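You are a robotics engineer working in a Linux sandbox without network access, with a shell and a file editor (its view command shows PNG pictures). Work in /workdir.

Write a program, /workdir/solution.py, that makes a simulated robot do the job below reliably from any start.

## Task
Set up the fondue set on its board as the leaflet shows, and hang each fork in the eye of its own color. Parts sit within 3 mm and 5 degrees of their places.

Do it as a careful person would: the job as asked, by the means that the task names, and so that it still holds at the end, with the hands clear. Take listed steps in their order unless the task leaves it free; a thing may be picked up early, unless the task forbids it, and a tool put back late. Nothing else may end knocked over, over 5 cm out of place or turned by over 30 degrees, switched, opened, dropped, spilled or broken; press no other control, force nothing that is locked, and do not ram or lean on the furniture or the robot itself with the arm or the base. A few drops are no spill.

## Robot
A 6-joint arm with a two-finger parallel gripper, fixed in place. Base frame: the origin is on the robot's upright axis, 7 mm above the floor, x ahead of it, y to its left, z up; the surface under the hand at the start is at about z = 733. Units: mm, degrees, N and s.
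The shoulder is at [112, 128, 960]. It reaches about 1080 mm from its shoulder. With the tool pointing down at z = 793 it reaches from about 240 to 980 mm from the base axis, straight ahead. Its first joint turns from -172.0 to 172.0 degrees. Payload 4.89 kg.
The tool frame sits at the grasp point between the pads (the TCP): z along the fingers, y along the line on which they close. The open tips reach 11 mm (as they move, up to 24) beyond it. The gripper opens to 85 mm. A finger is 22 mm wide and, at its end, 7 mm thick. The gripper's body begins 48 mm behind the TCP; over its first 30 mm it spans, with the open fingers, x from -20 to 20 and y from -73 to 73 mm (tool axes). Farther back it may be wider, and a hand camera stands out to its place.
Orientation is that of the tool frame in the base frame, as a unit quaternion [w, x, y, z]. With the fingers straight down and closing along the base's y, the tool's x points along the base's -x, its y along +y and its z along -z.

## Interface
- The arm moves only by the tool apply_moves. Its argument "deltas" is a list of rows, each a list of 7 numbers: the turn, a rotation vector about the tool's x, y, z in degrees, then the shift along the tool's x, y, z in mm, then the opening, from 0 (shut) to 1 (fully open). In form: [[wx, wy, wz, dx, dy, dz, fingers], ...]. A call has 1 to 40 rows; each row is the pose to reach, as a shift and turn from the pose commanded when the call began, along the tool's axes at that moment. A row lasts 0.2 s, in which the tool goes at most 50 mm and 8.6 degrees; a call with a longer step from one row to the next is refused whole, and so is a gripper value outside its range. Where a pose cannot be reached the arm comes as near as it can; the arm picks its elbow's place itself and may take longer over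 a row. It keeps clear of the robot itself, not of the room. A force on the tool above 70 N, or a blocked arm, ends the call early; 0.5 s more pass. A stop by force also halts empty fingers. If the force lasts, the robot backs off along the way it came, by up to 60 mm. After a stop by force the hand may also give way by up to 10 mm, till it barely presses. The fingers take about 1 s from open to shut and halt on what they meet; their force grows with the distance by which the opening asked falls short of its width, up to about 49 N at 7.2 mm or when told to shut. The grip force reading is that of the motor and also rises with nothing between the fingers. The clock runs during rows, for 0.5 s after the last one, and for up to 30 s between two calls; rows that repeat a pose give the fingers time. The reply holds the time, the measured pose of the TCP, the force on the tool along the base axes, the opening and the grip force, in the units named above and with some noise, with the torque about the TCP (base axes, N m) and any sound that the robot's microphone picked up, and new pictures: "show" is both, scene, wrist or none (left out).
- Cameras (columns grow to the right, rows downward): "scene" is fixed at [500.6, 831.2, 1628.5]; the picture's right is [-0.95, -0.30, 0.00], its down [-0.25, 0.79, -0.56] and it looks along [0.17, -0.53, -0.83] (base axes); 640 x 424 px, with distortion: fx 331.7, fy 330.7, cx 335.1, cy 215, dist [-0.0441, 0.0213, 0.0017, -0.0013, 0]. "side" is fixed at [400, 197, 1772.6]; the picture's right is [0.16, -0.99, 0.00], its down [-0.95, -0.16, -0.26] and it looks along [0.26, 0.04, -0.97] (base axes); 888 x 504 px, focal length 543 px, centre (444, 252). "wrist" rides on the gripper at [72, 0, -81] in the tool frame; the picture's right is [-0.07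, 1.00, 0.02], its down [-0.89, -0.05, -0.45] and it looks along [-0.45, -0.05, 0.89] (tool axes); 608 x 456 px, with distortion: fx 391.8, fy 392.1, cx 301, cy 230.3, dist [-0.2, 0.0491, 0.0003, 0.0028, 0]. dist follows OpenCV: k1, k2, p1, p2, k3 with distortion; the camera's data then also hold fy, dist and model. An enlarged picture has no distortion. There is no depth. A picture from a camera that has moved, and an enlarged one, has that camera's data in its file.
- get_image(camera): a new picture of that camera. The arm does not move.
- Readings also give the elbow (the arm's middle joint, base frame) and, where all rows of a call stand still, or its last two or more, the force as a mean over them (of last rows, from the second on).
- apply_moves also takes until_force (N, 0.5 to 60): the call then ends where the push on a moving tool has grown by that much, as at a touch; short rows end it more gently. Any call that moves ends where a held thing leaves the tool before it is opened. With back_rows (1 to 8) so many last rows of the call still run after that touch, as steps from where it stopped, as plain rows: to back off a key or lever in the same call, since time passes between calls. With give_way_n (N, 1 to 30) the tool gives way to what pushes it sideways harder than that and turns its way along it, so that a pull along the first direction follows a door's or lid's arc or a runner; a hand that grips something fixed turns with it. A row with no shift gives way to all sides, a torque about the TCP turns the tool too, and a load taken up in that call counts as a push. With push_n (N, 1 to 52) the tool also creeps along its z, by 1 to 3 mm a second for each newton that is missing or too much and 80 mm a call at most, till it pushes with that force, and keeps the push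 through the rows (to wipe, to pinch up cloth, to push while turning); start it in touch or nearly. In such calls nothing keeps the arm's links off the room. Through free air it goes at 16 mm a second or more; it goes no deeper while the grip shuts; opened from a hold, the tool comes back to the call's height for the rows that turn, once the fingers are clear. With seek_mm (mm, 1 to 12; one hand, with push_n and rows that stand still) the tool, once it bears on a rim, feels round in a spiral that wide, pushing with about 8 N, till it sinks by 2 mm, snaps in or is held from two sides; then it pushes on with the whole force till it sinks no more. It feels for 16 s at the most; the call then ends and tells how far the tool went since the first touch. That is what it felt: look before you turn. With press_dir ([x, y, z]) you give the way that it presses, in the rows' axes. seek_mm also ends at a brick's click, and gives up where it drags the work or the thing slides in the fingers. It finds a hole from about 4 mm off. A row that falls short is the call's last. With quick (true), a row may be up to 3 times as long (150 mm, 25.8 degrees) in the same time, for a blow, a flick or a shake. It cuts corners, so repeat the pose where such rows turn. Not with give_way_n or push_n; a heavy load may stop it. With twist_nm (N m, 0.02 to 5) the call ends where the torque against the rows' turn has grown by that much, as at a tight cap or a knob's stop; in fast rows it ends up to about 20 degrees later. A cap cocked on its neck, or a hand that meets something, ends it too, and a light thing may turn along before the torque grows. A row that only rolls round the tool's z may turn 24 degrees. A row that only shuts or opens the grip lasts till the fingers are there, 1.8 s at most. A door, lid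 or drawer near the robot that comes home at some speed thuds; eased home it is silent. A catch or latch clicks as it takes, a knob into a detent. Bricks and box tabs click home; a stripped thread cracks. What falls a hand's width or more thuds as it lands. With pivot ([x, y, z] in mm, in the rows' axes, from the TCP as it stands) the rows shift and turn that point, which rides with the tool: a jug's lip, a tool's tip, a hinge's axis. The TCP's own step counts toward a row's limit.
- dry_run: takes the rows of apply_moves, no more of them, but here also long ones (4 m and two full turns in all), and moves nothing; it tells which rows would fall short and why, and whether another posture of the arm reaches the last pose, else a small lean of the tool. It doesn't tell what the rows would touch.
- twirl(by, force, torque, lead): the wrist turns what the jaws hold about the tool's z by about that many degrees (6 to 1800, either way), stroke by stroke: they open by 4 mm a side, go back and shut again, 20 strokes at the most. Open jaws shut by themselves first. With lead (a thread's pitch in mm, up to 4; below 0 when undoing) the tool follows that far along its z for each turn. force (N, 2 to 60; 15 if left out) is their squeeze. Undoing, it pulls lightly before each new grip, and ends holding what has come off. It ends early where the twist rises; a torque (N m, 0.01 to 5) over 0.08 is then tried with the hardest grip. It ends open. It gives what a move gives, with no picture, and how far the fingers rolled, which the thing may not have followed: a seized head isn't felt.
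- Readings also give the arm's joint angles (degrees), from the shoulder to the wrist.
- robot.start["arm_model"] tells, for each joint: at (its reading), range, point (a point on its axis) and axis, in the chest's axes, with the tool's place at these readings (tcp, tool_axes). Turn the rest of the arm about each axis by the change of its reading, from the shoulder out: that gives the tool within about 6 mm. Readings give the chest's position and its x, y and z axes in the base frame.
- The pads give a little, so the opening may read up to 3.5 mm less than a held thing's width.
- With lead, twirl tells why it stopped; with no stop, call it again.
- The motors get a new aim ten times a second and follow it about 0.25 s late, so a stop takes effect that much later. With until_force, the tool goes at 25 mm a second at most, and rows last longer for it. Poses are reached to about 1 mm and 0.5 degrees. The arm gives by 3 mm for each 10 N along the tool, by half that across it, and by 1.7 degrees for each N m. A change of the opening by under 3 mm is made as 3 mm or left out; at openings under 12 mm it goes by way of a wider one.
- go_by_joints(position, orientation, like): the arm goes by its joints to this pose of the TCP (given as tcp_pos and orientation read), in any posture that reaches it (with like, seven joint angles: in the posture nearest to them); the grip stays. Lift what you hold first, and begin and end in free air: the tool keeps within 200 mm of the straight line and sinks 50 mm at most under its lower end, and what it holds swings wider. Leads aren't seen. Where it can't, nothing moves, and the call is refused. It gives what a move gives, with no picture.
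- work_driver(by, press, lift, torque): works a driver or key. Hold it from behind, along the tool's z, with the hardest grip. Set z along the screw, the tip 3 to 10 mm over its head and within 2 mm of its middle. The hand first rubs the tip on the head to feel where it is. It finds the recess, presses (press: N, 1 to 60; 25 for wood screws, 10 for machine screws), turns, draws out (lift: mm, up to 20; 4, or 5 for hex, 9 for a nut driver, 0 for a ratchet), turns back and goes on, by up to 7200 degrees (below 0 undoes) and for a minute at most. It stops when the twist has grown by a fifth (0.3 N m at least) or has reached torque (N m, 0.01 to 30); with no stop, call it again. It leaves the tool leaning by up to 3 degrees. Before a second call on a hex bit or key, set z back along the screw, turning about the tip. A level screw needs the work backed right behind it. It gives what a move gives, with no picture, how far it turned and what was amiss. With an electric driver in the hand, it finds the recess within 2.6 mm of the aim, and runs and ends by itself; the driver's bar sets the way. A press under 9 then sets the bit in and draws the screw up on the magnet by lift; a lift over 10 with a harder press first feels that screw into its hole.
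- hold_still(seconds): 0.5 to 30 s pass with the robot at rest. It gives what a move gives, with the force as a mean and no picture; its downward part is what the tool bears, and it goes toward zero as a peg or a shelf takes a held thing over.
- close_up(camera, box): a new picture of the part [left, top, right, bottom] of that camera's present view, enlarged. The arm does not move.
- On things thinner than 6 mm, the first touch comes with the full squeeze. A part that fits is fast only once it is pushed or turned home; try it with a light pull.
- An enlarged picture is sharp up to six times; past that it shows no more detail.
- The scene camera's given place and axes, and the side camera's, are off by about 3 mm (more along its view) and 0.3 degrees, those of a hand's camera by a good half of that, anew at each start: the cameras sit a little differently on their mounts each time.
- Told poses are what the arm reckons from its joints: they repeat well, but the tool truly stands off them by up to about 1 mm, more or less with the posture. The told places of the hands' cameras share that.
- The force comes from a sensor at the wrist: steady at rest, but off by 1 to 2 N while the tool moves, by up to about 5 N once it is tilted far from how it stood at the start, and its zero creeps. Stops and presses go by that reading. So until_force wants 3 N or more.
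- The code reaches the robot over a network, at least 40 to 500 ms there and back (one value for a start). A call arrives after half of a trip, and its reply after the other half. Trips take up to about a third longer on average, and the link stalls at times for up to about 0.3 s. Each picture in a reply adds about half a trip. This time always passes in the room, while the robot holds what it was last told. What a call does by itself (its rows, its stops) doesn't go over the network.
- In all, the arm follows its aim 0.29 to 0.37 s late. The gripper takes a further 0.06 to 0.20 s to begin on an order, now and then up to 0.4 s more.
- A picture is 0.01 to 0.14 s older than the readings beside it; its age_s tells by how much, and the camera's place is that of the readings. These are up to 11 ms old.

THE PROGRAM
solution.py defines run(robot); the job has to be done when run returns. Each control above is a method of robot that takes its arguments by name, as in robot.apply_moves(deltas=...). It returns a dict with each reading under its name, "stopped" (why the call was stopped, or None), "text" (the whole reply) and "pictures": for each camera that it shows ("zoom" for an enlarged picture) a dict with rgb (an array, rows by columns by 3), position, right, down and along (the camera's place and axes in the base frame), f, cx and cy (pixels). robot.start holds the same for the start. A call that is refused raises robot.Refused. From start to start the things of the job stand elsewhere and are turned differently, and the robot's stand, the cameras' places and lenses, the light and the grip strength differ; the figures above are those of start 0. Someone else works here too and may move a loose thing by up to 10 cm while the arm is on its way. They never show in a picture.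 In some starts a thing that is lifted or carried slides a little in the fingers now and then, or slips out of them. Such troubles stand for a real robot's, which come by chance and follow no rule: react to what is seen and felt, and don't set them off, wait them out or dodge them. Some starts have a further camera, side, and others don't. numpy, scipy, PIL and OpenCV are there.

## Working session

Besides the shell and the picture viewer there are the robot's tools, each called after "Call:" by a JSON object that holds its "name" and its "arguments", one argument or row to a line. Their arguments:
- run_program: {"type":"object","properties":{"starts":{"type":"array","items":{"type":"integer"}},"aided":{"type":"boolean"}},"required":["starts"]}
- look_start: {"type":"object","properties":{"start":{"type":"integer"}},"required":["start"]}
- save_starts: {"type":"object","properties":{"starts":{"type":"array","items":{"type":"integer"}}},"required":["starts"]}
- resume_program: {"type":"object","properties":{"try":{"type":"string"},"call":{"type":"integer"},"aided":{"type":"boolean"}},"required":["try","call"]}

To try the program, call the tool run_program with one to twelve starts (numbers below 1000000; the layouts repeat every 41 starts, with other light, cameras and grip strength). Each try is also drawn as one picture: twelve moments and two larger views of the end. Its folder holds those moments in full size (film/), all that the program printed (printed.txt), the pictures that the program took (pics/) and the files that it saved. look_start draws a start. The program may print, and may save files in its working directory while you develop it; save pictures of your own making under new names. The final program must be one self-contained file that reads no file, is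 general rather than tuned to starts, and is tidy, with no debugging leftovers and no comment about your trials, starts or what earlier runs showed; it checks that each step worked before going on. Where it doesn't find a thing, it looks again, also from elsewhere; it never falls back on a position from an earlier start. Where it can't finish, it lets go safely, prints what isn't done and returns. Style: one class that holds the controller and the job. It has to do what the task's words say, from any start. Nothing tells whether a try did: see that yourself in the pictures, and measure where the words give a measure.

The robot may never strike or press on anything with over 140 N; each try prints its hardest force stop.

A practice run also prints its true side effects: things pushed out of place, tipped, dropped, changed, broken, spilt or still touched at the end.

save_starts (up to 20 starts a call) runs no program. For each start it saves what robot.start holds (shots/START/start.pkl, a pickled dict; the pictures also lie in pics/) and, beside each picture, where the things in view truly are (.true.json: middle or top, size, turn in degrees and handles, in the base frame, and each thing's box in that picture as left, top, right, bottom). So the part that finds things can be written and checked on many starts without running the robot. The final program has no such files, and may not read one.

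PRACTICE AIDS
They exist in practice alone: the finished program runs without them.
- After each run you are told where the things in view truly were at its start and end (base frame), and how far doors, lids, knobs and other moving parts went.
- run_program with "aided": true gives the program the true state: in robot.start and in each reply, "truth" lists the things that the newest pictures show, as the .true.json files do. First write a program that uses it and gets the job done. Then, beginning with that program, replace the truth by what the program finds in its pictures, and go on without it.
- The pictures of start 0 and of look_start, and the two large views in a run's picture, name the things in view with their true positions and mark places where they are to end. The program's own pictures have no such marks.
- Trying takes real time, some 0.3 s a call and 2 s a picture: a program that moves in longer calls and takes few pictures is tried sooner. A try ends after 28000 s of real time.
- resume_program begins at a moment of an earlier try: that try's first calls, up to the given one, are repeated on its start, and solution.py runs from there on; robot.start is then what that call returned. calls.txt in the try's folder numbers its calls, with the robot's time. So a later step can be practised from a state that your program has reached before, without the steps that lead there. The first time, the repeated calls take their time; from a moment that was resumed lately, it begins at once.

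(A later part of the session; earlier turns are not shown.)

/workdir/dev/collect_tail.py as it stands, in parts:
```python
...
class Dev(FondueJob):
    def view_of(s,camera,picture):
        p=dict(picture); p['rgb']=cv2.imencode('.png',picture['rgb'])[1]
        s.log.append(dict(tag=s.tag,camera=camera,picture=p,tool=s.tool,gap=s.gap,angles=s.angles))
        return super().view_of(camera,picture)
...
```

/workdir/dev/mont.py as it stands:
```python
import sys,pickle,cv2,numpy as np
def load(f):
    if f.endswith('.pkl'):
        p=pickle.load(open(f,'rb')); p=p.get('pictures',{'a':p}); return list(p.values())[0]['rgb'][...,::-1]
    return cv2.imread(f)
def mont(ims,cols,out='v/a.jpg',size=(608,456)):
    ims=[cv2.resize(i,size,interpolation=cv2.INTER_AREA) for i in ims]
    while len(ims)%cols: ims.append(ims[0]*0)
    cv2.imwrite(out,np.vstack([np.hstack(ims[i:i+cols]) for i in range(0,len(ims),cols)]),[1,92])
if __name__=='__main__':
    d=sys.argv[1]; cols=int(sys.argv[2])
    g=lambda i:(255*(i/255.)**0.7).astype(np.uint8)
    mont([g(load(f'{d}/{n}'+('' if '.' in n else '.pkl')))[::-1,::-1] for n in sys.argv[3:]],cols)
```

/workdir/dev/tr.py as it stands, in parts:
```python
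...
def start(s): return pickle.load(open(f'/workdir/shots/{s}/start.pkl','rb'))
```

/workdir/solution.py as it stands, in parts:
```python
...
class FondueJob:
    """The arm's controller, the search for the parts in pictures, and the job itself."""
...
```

Call:
{"name": "run_program", "arguments": {
  "starts": [3,5,7,12,15,17,18,19,24,28,31,32],
  "aided": true
}}

```text
start 3: the program ran to its end; ended at 64 s after 33 calls; force stops 0; side effects: none; picture: runs/006_start3/film.png
truly, at the start (base frame, mm): fondue board middle [871.0, 322.0, 791.0], turned -110.0 degrees; burner cup middle [693.0, 523.0, 749.0], turned -4.0 degrees; burner cover middle [651.0, 300.0, 743.0], turned -117.0 degrees; stand leg middle [939.0, -9.0, 778.0], turned 79.0 degrees; stand leg middle [977.0, -17.0, 778.0], turned 79.0 degrees; stand leg middle [1015.0, -25.0, 778.0], turned 79.0 degrees; stand ring middle [869.0, 79.0, 743.0], turned -29.0 degrees; fondue pot middle [738.0, 651.0, 765.0], turned -92.0 degrees; pot lid middle [885.0, 549.0, 754.0], turned 7.0 degrees; green fondue fork middle [726.0, 173.0, 756.0], turned -84.0 degrees; red fondue fork middle [733.0, 123.0, 756.0], turned -97.0 degrees; blue fondue fork middle [728.0, 77.0, 756.0], turned -97.0 degrees; yellow fondue fork middle [722.0, 31.0, 756.0], turned -97.0 degrees; fork rest middle [712.0, 103.0, 745.0], turned -97.0 degrees
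truly, at the end (base frame, mm): fondue board middle [871.0, 322.0, 791.0], turned -110.0 degrees; burner cup middle [693.0, 523.0, 749.0], turned -4.0 degrees; burner cover middle [651.0, 300.0, 743.0], turned -117.0 degrees; stand leg middle [939.0, -9.0, 778.0], turned 79.0 degrees; stand leg middle [977.0, -17.0, 778.0], turned 79.0 degrees; stand leg middle [1015.0, -25.0, 778.0], turned 79.0 degrees; stand ring middle [869.0, 79.0, 743.0], turned -29.0 degrees; fondue pot middle [738.0, 651.0, 765.0], turned -92.0 degrees; pot lid middle [885.0, 549.0, 754.0], turned 7.0 degrees; green fondue fork middle [726.0, 173.0, 756.0], turned -84.0 degrees; red fondue fork middle [733.0, 123.0, 756.0], turned -97.0 degrees; blue fondue fork middle [728.0, 77.0, 756.0], turned -97.0 degrees; yellow fondue fork middle [722.0, 31.0, 756.0], turned -97.0 degrees; leg rack middle [977.0, -17.0, 746.0], turned -11.0 degrees; fork rest middle [712.0, 103.0, 745.0], turned -97.0 degrees

start 5: the program ran to its end; ended at 61 s after 33 calls; force stops 0; side effects: none; picture: runs/006_start5/film.png
truly, at the start (base frame, mm): fondue board middle [798.0, 89.0, 797.0], turned -109.0 degrees; burner cup middle [599.0, 97.0, 753.0], turned 21.0 degrees; burner cover middle [593.0, 165.0, 748.0], turned -42.0 degrees; stand leg middle [623.0, -287.0, 784.0], turned 83.0 degrees; stand leg middle [662.0, -293.0, 784.0], turned 83.0 degrees; stand leg middle [701.0, -298.0, 784.0], turned -99.0 degrees; stand ring middle [781.0, -144.0, 747.0], turned -106.0 degrees; fondue pot middle [865.0, 429.0, 771.0], turned -69.0 degrees; pot lid middle [608.0, 404.0, 759.0], turned 149.0 degrees; green fondue fork middle [606.0, -19.0, 759.0], turned -112.0 degrees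; red fondue fork middle [602.0, -73.0, 759.0], turned -105.0 degrees; blue fondue fork middle [591.0, -114.0, 759.0], turned -105.0 degrees; yellow fondue fork middle [592.0, -159.0, 758.0], turned -103.0 degrees; fork rest middle [579.0, -89.0, 748.0], turned -105.0 degrees; leg rack middle [662.0, -293.0, 750.0], turned -7.0 degrees
truly, at the end (base frame, mm): fondue board middle [798.0, 89.0, 797.0], turned -109.0 degrees; burner cup middle [599.0, 97.0, 753.0], turned 21.0 degrees; burner cover middle [593.0, 165.0, 748.0], turned -42.0 degrees; stand leg middle [623.0, -287.0, 784.0], turned 83.0 degrees; stand leg middle [662.0, -293.0, 784.0], turned 83.0 degrees; stand leg middle [701.0, -298.0, 784.0], turned -99.0 degrees; stand ring middle [781.0, -144.0, 747.0], turned -106.0 degrees; fondue pot middle [865.0, 429.0, 771.0], turned -69.0 degrees; pot lid middle [608.0, 404.0, 759.0], turned 149.0 degrees; green fondue fork middle [606.0, -19.0, 759.0], turned -112.0 degrees; red fondue fork middle [602.0, -73.0, 759.0], turned -105.0 degrees; blue fondue fork middle [591.0, -114.0, 759.0], turned -105.0 degrees; yellow fondue fork middle [592.0, -159.0, 758.0], turned -103.0 degrees; leg rack middle [662.0, -293.0, 750.0], turned -7.0 degrees; fork rest middle [579.0, -89.0, 748.0], turned -105.0 degrees

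start 7: the program ran to its end; ended at 65 s after 33 calls; force stops 0; side effects: none; picture: runs/006_start7/film.png
truly, at the start (base frame, mm): fondue board middle [896.0, 47.0, 802.0], turned 89.0 degrees; burner cup middle [728.0, 57.0, 760.0], turned 135.0 degrees; burner cover middle [732.0, 177.0, 755.0], turned -126.0 degrees; stand leg middle [849.0, -330.0, 790.0], turned 74.0 degrees; stand leg middle [885.0, -340.0, 790.0], turned 74.0 degrees; stand leg middle [921.0, -351.0, 790.0], turned 74.0 degrees; stand ring middle [879.0, -183.0, 755.0], turned -116.0 degrees; fondue pot middle [719.0, 342.0, 777.0], turned -162.0 degrees; pot lid middle [921.0, 274.0, 766.0], turned 73.0 degrees; green fondue fork middle [700.0, -287.0, 769.0], turned -85.0 degrees; red fondue fork middle [700.0, -213.0, 769.0], turned -81.0 degrees; blue fondue fork middle [705.0, -166.0, 769.0], turned -90.0 degrees; yellow fondue fork middle [704.0, -253.0, 769.0], turned -90.0 degrees; fork rest middle [684.0, -231.0, 757.0], turned -90.0 degrees
truly, at the end (base frame, mm): fondue board middle [896.0, 47.0, 802.0], turned 89.0 degrees; burner cup middle [728.0, 57.0, 760.0], turned 135.0 degrees; burner cover middle [732.0, 177.0, 755.0], turned -126.0 degrees; stand leg middle [849.0, -330.0, 790.0], turned 74.0 degrees; stand leg middle [885.0, -340.0, 790.0], turned 74.0 degrees; stand leg middle [921.0, -351.0, 790.0], turned 74.0 degrees; stand ring middle [879.0, -183.0, 755.0], turned -116.0 degrees; fondue pot middle [719.0, 342.0, 777.0], turned -162.0 degrees; pot lid middle [921.0, 274.0, 766.0], turned 73.0 degrees; green fondue fork middle [700.0, -287.0, 769.0], turned -85.0 degrees; red fondue fork middle [700.0, -213.0, 769.0],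 turned -81.0 degrees; blue fondue fork middle [705.0, -166.0, 769.0], turned -90.0 degrees; yellow fondue fork middle [704.0, -253.0, 769.0], turned -90.0 degrees; leg rack middle [885.0, -340.0, 758.0], turned -16.0 degrees; fork rest middle [684.0, -231.0, 757.0], turned -90.0 degrees
go None [ 0.   0.6 -1.4 -1.   0.2 -0.1]

start 12: the program ran to its end; ended at 59 s after 33 calls; force stops 0; side effects: none; picture: runs/006_start12/film.png
truly, at the start (base frame, mm): fondue board middle [886.0, 223.0, 790.0], turned -17.0 degrees; burner cup middle [783.0, 371.0, 748.0], turned -84.0 degrees; burner cover middle [710.0, 227.0, 743.0], turned -63.0 degrees; stand leg middle [855.0, -154.0, 777.0], turned 100.0 degrees; stand leg middle [893.0, -148.0, 777.0], turned 100.0 degrees; stand leg middle [930.0, -141.0, 777.0], turned 100.0 degrees; stand ring middle [941.0, 33.0, 742.0], turned -90.0 degrees; fondue pot middle [741.0, 521.0, 765.0], turned -6.0 degrees; pot lid middle [966.0, 458.0, 753.0], turned -104.0 degrees; green fondue fork middle [744.0, -96.0, 754.0], turned -86.0 degrees; red fondue fork middle [738.0, -21.0, 754.0], turned -85.0 degrees; blue fondue fork middle [741.0, -51.0, 754.0], turned -86.0 degrees; yellow fondue fork middle [735.0, 40.0, 754.0], turned -83.0 degrees; fork rest middle [719.0, -29.0, 744.0], turned -86.0 degrees
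truly, at the end (base frame, mm): fondue board middle [886.0, 223.0, 790.0], turned -17.0 degrees; burner cup middle [783.0, 371.0, 748.0], turned -84.0 degrees; burner cover middle [710.0, 227.0, 743.0], turned -63.0 degrees; stand leg middle [855.0, -154.0, 777.0], turned 100.0 degrees; stand leg middle [893.0, -148.0, 777.0], turned 100.0 degrees; stand leg middle [930.0, -141.0, 777.0], turned 100.0 degrees; stand ring middle [941.0, 33.0, 742.0], turned -90.0 degrees; fondue pot middle [741.0, 521.0, 765.0], turned -6.0 degrees; pot lid middle [966.0, 458.0, 753.0], turned -104.0 degrees; green fondue fork middle [744.0, -96.0, 754.0], turned -86.0 degrees; red fondue fork middle [738.0, -21.0, 754.0], turned -85.0 degrees; blue fondue fork middle [741.0, -51.0, 754.0], turned -86.0 degrees; yellow fondue fork middle [735.0, 40.0, 754.0], turned -83.0 degrees; leg rack middle [893.0, -148.0, 745.0], turned 10.0 degrees; fork rest middle [719.0, -29.0, 744.0], turned -86.0 degrees

start 15: the program ran to its end; ended at 61 s after 33 calls; force stops 0; side effects: none; picture: runs/006_start15/film.png
truly, at the start (base frame, mm): fondue board middle [803.0, 245.0, 803.0], turned -74.0 degrees; burner cup middle [671.0, 380.0, 760.0], turned 107.0 degrees; burner cover middle [634.0, 173.0, 755.0], turned -138.0 degrees; stand leg middle [858.0, -142.0, 790.0], turned 120.0 degrees; stand leg middle [891.0, -123.0, 790.0], turned 120.0 degrees; stand leg middle [925.0, -103.0, 790.0], turned 120.0 degrees; stand ring middle [886.0, 10.0, 755.0], turned -83.0 degrees; fondue pot middle [918.0, 559.0, 777.0], turned 67.0 degrees; pot lid middle [701.0, 544.0, 766.0], turned 0.0 degrees; green fondue fork middle [700.0, -47.0, 768.0], turned -114.0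 degrees; red fondue fork middle [652.0, -123.0, 768.0], turned -128.0 degrees; blue fondue fork middle [681.0, -82.0, 768.0], turned -112.0 degrees; yellow fondue fork middle [713.0, -8.0, 768.0], turned -104.0 degrees
truly, at the end (base frame, mm): fondue board middle [803.0, 245.0, 803.0], turned -74.0 degrees; burner cup middle [671.0, 380.0, 760.0], turned 107.0 degrees; burner cover middle [634.0, 173.0, 755.0], turned -138.0 degrees; stand leg middle [858.0, -142.0, 790.0], turned 120.0 degrees; stand leg middle [891.0, -123.0, 790.0], turned 120.0 degrees; stand leg middle [925.0, -103.0, 790.0], turned 120.0 degrees; stand ring middle [886.0, 10.0, 755.0], turned -83.0 degrees; fondue pot middle [918.0, 559.0, 777.0], turned 67.0 degrees; pot lid middle [701.0, 544.0, 766.0], turned 0.0 degrees; green fondue fork middle [700.0, -47.0, 768.0], turned -114.0 degrees; red fondue fork middle [652.0, -123.0, 768.0], turned -128.0 degrees; blue fondue fork middle [681.0, -82.0, 768.0], turned -112.0 degrees; yellow fondue fork middle [713.0, -8.0, 768.0], turned -104.0 degrees; leg rack middle [891.0, -123.0, 757.0], turned 30.0 degrees; fork rest middle [674.0, -43.0, 757.0], turned -116.0 degrees; fondue leaflet middle [1123.0, 179.0, 885.0], turned -83.0 degrees

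start 17: the program ran to its end; ended at 59 s after 33 calls; force stops 0; side effects: none; picture: runs/006_start17/film.png
truly, at the start (base frame, mm): fondue board middle [913.0, 244.0, 807.0], turned 158.0 degrees; burner cup middle [779.0, 112.0, 764.0], turned 54.0 degrees; burner cover middle [732.0, 361.0, 759.0], turned 61.0 degrees; stand leg middle [832.0, -174.0, 794.0], turned 52.0 degrees; stand leg middle [864.0, -198.0, 794.0], turned 52.0 degrees; stand leg middle [895.0, -222.0, 794.0], turned 51.0 degrees; stand ring middle [939.0, -30.0, 758.0], turned 157.0 degrees; fondue pot middle [989.0, 461.0, 781.0], turned 178.0 degrees; pot lid middle [818.0, 486.0, 769.0], turned 164.0 degrees; green fondue fork middle [724.0, -105.0, 771.0], turned -102.0 degrees; red fondue fork middle [773.0, -36.0, 771.0], turned -114.0 degrees; blue fondue fork middle [756.0, -76.0, 771.0], turned -114.0 degrees; yellow fondue fork middle [772.0, -8.0, 771.0], turned -118.0 degrees
truly, at the end (base frame, mm): fondue board middle [913.0, 244.0, 807.0], turned 158.0 degrees; burner cup middle [779.0, 112.0, 764.0], turned 54.0 degrees; burner cover middle [732.0, 361.0, 759.0], turned 61.0 degrees; stand leg middle [832.0, -174.0, 794.0], turned 52.0 degrees; stand leg middle [864.0, -198.0, 794.0], turned 52.0 degrees; stand leg middle [895.0, -222.0, 794.0], turned 51.0 degrees; stand ring middle [939.0, -30.0, 758.0], turned 157.0 degrees; fondue pot middle [989.0, 461.0, 781.0], turned 178.0 degrees; pot lid middle [818.0, 486.0, 769.0], turned 164.0 degrees; green fondue fork middle [724.0, -105.0, 771.0], turned -102.0 degrees; red fondue fork middle [773.0, -36.0, 771.0], turned -114.0 degrees; blue fondue fork middle [756.0, -76.0, 771.0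], turned -114.0 degrees; yellow fondue fork middle [772.0, -8.0, 771.0], turned -118.0 degrees; leg rack middle [864.0, -198.0, 761.0], turned -38.0 degrees; fork rest middle [748.0, -49.0, 760.0], turned -114.0 degrees

start 18: the program ran to its end; ended at 59 s after 33 calls; force stops 0; side effects: none; picture: runs/006_start18/film.png
truly, at the start (base frame, mm): fondue board middle [545.0, -355.0, 800.0], turned -130.0 degrees; burner cup middle [482.0, -148.0, 757.0], turned -67.0 degrees; burner cover middle [344.0, -335.0, 751.0], turned 25.0 degrees; stand leg middle [345.0, -686.0, 787.0], turned 37.0 degrees; stand leg middle [378.0, -711.0, 787.0], turned -145.0 degrees; stand leg middle [392.0, -750.0, 787.0], turned 36.0 degrees; stand ring middle [456.0, -563.0, 751.0], turned -158.0 degrees; fondue pot middle [638.0, -29.0, 774.0], turned -155.0 degrees; pot lid middle [274.0, -469.0, 762.0], turned 123.0 degrees; green fondue fork middle [854.0, -189.0, 764.0], turned -38.0 degrees; red fondue fork middle [775.0, -151.0, 764.0], turned -15.0 degrees; blue fondue fork middle [823.0, -169.0, 764.0], turned -34.0 degrees; yellow fondue fork middle [735.0, -132.0, 764.0], turned -26.0 degrees; drip pan middle [700.0, 141.0, 750.0], turned -167.0 degrees; drip pan middle [777.0, 83.0, 750.0], turned -153.0 degrees; drip pan middle [765.0, 213.0, 750.0], turned -143.0 degrees
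truly, at the end (base frame, mm): fondue board middle [545.0, -355.0, 800.0], turned -130.0 degrees; burner cup middle [482.0, -148.0, 757.0], turned -67.0 degrees; burner cover middle [344.0, -335.0, 751.0], turned 25.0 degrees; stand leg middle [345.0, -686.0, 787.0], turned 37.0 degrees; stand leg middle [378.0, -711.0, 787.0], turned -145.0 degrees; stand leg middle [392.0, -750.0, 787.0], turned 36.0 degrees; stand ring middle [456.0, -563.0, 751.0], turned -158.0 degrees; fondue pot middle [638.0, -29.0, 774.0], turned -155.0 degrees; pot lid middle [274.0, -469.0, 762.0], turned 123.0 degrees; green fondue fork middle [854.0, -189.0, 764.0], turned -38.0 degrees; red fondue fork middle [775.0, -151.0, 764.0], turned -15.0 degrees; blue fondue fork middle [823.0, -169.0, 764.0], turned -34.0 degrees; yellow fondue fork middle [735.0, -132.0, 764.0], turned -26.0 degrees; leg rack middle [369.0, -718.0, 754.0], turned -54.0 degrees

start 19: the program ran to its end; ended at 71 s after 33 calls; force stops 0; side effects: none; picture: runs/006_start19/film.png
truly, at the start (base frame, mm): fondue board middle [779.0, 151.0, 796.0], turned 94.0 degrees; burner cup middle [623.0, 323.0, 753.0], turned -51.0 degrees; burner cover middle [560.0, 159.0, 748.0], turned 89.0 degrees; stand leg middle [753.0, -241.0, 783.0], turned -58.0 degrees; stand leg middle [785.0, -219.0, 783.0], turned 124.0 degrees; stand leg middle [818.0, -196.0, 783.0], turned 124.0 degrees; stand ring middle [813.0, -57.0, 747.0], turned -102.0 degrees; fondue pot middle [814.0, 464.0, 770.0], turned 24.0 degrees; pot lid middle [620.0, -112.0, 758.0], turned -165.0 degrees; green fondue fork middle [688.0, 574.0, 759.0], turned 67.0 degrees; red fondue fork middle [636.0, 493.0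, 759.0], turned 62.0 degrees; blue fondue fork middle [668.0, 537.0, 759.0], turned 65.0 degrees; yellow fondue fork middle [618.0, 439.0, 759.0], turned 59.0 degrees; leg rack middle [785.0, -219.0, 750.0], turned 34.0 degrees
truly, at the end (base frame, mm): fondue board middle [779.0, 151.0, 796.0], turned 94.0 degrees; burner cup middle [623.0, 323.0, 753.0], turned -51.0 degrees; burner cover middle [560.0, 159.0, 748.0], turned 89.0 degrees; stand leg middle [753.0, -241.0, 783.0], turned -58.0 degrees; stand leg middle [785.0, -219.0, 783.0], turned 124.0 degrees; stand leg middle [818.0, -196.0, 783.0], turned 124.0 degrees; stand ring middle [813.0, -57.0, 747.0], turned -102.0 degrees; fondue pot middle [814.0, 464.0, 770.0], turned 24.0 degrees; pot lid middle [620.0, -112.0, 758.0], turned -165.0 degrees; green fondue fork middle [688.0, 574.0, 759.0], turned 67.0 degrees; red fondue fork middle [636.0, 493.0, 759.0], turned 62.0 degrees; blue fondue fork middle [668.0, 537.0, 759.0], turned 65.0 degrees; yellow fondue fork middle [618.0, 439.0, 759.0], turned 59.0 degrees; leg rack middle [785.0, -219.0, 750.0], turned 34.0 degrees

start 24: the program ran to its end; ended at 58 s after 33 calls; force stops 0; side effects: none; picture: runs/006_start24/film.png
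truly, at the start (base frame, mm): fondue board middle [656.0, 196.0, 786.0], turned -88.0 degrees; burner cup middle [519.0, 280.0, 745.0], turned 25.0 degrees; burner cover middle [519.0, 147.0, 740.0], turned 34.0 degrees; stand leg middle [774.0, -192.0, 774.0], turned 81.0 degrees; stand leg middle [810.0, -198.0, 774.0], turned 81.0 degrees; stand leg middle [847.0, -204.0, 774.0], turned 81.0 degrees; stand ring middle [813.0, -88.0, 740.0], turned -159.0 degrees; fondue pot middle [587.0, 482.0, 761.0], turned -91.0 degrees; pot lid middle [564.0, -73.0, 750.0], turned 39.0 degrees; green fondue fork middle [708.0, 523.0, 751.0], turned 160.0 degrees; red fondue fork middle [782.0, 508.0, 751.0], turned 168.0 degrees; blue fondue fork middle [824.0, 499.0, 751.0], turned 179.0 degrees; yellow fondue fork middle [732.0, 518.0, 751.0], turned 155.0 degrees; leg rack middle [810.0, -198.0, 742.0], turned -9.0 degrees
truly, at the end (base frame, mm): fondue board middle [656.0, 196.0, 786.0], turned -88.0 degrees; burner cup middle [519.0, 280.0, 745.0], turned 25.0 degrees; burner cover middle [519.0, 147.0, 740.0], turned 34.0 degrees; stand leg middle [774.0, -192.0, 774.0], turned 81.0 degrees; stand leg middle [810.0, -198.0, 774.0], turned 81.0 degrees; stand leg middle [847.0, -204.0, 774.0], turned 81.0 degrees; stand ring middle [813.0, -88.0, 740.0], turned -159.0 degrees; fondue pot middle [587.0, 482.0, 761.0], turned -91.0 degrees; pot lid middle [564.0, -73.0, 750.0], turned 39.0 degrees; green fondue fork middle [708.0, 523.0, 751.0], turned 160.0 degrees; red fondue fork middle [782.0, 508.0, 751.0], turned 168.0 degrees; blue fondue fork middle [824.0, 499.0, 751.0], turned 179.0 degrees; yellow fondue fork middle [732.0, 518.0, 751.0], turned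 155.0 degrees; leg rack middle [810.0, -198.0, 742.0], turned -9.0 degrees

start 28: the program ran to its end; ended at 61 s after 33 calls; force stops 0; side effects: none; picture: runs/006_start28/film.png
truly, at the start (base frame, mm): fondue board middle [737.0, 194.0, 791.0], turned -86.0 degrees; burner cup middle [593.0, 190.0, 750.0], turned 127.0 degrees; burner cover middle [525.0, 234.0, 745.0], turned 89.0 degrees; stand leg middle [699.0, -240.0, 779.0], turned 142.0 degrees; stand leg middle [722.0, -211.0, 779.0], turned 142.0 degrees; stand leg middle [746.0, -181.0, 779.0], turned 142.0 degrees; stand ring middle [774.0, -26.0, 744.0], turned 59.0 degrees; fondue pot middle [774.0, 535.0, 766.0], turned 169.0 degrees; pot lid middle [587.0, -35.0, 755.0], turned -158.0 degrees; green fondue fork middle [593.0, 355.0, 757.0], turned -72.0 degrees; red fondue fork middle [588.0, 464.0, 757.0], turned -96.0 degrees; blue fondue fork middle [591.0, 397.0, 757.0], turned -86.0 degrees; yellow fondue fork middle [592.0, 427.0, 757.0], turned -85.0 degrees; leg rack middle [722.0, -211.0, 747.0], turned 52.0 degrees
truly, at the end (base frame, mm): fondue board middle [737.0, 194.0, 791.0], turned -86.0 degrees; burner cup middle [593.0, 190.0, 750.0], turned 127.0 degrees; burner cover middle [525.0, 234.0, 745.0], turned 89.0 degrees; stand leg middle [699.0, -240.0, 779.0], turned 142.0 degrees; stand leg middle [722.0, -211.0, 779.0], turned 142.0 degrees; stand leg middle [746.0, -181.0, 779.0], turned 142.0 degrees; stand ring middle [774.0, -26.0, 744.0], turned 59.0 degrees; fondue pot middle [774.0, 535.0, 766.0], turned 169.0 degrees; pot lid middle [587.0, -35.0, 755.0], turned -158.0 degrees; green fondue fork middle [593.0, 355.0,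 757.0], turned -72.0 degrees; red fondue fork middle [588.0, 464.0, 757.0], turned -96.0 degrees; blue fondue fork middle [591.0, 397.0, 757.0], turned -86.0 degrees; yellow fondue fork middle [592.0, 427.0, 757.0], turned -85.0 degrees; leg rack middle [722.0, -211.0, 747.0], turned 52.0 degrees

start 31: the program ran to its end; ended at 71 s after 33 calls; force stops 0; side effects: none; picture: runs/006_start31/film.png
truly, at the start (base frame, mm): fondue board middle [532.0, -303.0, 792.0], turned -124.0 degrees; burner cup middle [350.0, -204.0, 749.0], turned -139.0 degrees; burner cover middle [443.0, -162.0, 744.0], turned 119.0 degrees; stand leg middle [242.0, -520.0, 780.0], turned 15.0 degrees; stand leg middle [252.0, -557.0, 780.0], turned 15.0 degrees; stand leg middle [262.0, -595.0, 780.0], turned 15.0 degrees; stand ring middle [408.0, -482.0, 744.0], turned -127.0 degrees; fondue pot middle [220.0, -373.0, 766.0], turned -3.0 degrees; pot lid middle [600.0, -15.0, 755.0], turned -99.0 degrees; green fondue fork middle [711.0, -145.0, 755.0], turned -21.0 degrees; red fondue fork middle [750.0, -160.0, 755.0], turned -21.0 degrees; blue fondue fork middle [789.0, -175.0, 755.0], turned -21.0 degrees; yellow fondue fork middle [835.0, -187.0, 755.0], turned -18.0 degrees; leg rack middle [252.0, -557.0, 747.0], turned -75.0 degrees
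truly, at the end (base frame, mm): fondue board middle [532.0, -303.0, 792.0], turned -124.0 degrees; burner cup middle [350.0, -204.0, 749.0], turned -139.0 degrees; burner cover middle [443.0, -162.0, 744.0], turned 119.0 degrees; stand leg middle [242.0, -520.0, 780.0], turned 15.0 degrees; stand leg middle [252.0, -557.0, 780.0], turned 15.0 degrees; stand leg middle [262.0, -595.0, 780.0], turned 15.0 degrees; stand ring middle [408.0, -482.0, 744.0], turned -127.0 degrees; fondue pot middle [220.0, -373.0, 766.0], turned -3.0 degrees; pot lid middle [600.0, -15.0, 755.0], turned -99.0 degrees; green fondue fork middle [711.0, -145.0, 755.0], turned -21.0 degrees; red fondue fork middle [750.0, -160.0, 755.0], turned -21.0 degrees; blue fondue fork middle [789.0, -175.0, 755.0], turned -21.0 degrees; yellow fondue fork middle [835.0, -187.0, 755.0], turned -18.0 degrees; leg rack middle [252.0, -557.0, 747.0], turned -75.0 degrees

start 32: the program ran to its end; ended at 67 s after 33 calls; force stops 0; side effects: none; picture: runs/006_start32/film.png
truly, at the start (base frame, mm): fondue board middle [858.0, 277.0, 800.0], turned -77.0 degrees; burner cup middle [918.0, 459.0, 756.0], turned -87.0 degrees; burner cover middle [647.0, 290.0, 751.0], turned -80.0 degrees; stand leg middle [856.0, -87.0, 787.0], turned 76.0 degrees; stand leg middle [894.0, -97.0, 787.0], turned 76.0 degrees; stand leg middle [932.0, -106.0, 787.0], turned 76.0 degrees; stand ring middle [898.0, 25.0, 750.0], turned -176.0 degrees; fondue pot middle [869.0, 599.0, 773.0], turned 62.0 degrees; pot lid middle [722.0, 543.0, 761.0], turned 97.0 degrees; green fondue fork middle [712.0, -9.0, 762.0], turned -89.0 degrees; red fondue fork middle [707.0, -60.0, 762.0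], turned -76.0 degrees; blue fondue fork middle [716.0, 61.0, 762.0], turned -84.0 degrees; yellow fondue fork middle [700.0, 19.0, 762.0], turned -93.0 degrees; fork rest middle [704.0, -5.0, 751.0], turned -84.0 degrees
truly, at the end (base frame, mm): fondue board middle [858.0, 277.0, 800.0], turned -77.0 degrees; burner cup middle [918.0, 459.0, 756.0], turned -87.0 degrees; burner cover middle [647.0, 290.0, 751.0], turned -80.0 degrees; stand leg middle [856.0, -87.0, 787.0], turned 76.0 degrees; stand leg middle [894.0, -97.0, 787.0], turned 76.0 degrees; stand leg middle [932.0, -106.0, 787.0], turned 76.0 degrees; stand ring middle [898.0, 25.0, 750.0], turned -176.0 degrees; fondue pot middle [869.0, 599.0, 773.0], turned 62.0 degrees; pot lid middle [722.0, 543.0, 761.0], turned 97.0 degrees; green fondue fork middle [712.0, -9.0, 762.0], turned -89.0 degrees; red fondue fork middle [707.0, -60.0, 762.0], turned -76.0 degrees; blue fondue fork middle [716.0, 61.0, 762.0], turned -84.0 degrees; yellow fondue fork middle [700.0, 19.0, 762.0], turned -93.0 degrees; leg rack middle [894.0, -97.0, 753.0], turned -14.0 degrees; fork rest middle [704.0, -5.0, 751.0], turned -84.0 degrees; fondue leaflet middle [1116.0, 168.0, 885.0], turned -94.0 degrees
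```

```bash
cd /workdir
cat > dev/data.py <<'E'
import sys,glob,pickle,time; sys.path[:0]=['/workdir','/workdir/dev']
from solution import *; from tr import start
from mont import mont
np.set_printoptions(suppress=True,precision=2,linewidth=200)
STARTS=[3,5,7,12,15,17,18,19,24,28,31,32]
def load(n,run='006'):
    d=pickle.load(open(glob.glob(f'/workdir/runs/{run}_start{n}/data.pkl')[0],'rb'))
    s=FondueJob(Record(start=start(n))); V={}
    for e in d['log']:
        p=dict(e['picture']); p['rgb']=cv2.imdecode(p['rgb'],1); s.tool,s.gap,s.angles=e['tool'],e['gap'],e['angles']
        V.setdefault(e['tag'].split()[-1],[]).append(s.view_of(e['camera'],p))
    return s,V,d['truth']
def show(v):
    o=v.rgb[...,::-1].copy(); o[v.usable==0]=o[v.usable==0]//2+np.uint8([60,0,0]); return o
E
python3 - <<'E'
import sys; sys.path[:0]=['/workdir/dev']
from data import *
ims=[]
for n in (24,31):
    s,V,T=load(n); ims+=[show(v) for v in V['board'][:4]+V['survey']+V['fork']+V['leg'][:1]+V['cup']]
mont(ims,5,size=(384,288))
E
```

```text
(no output)
```

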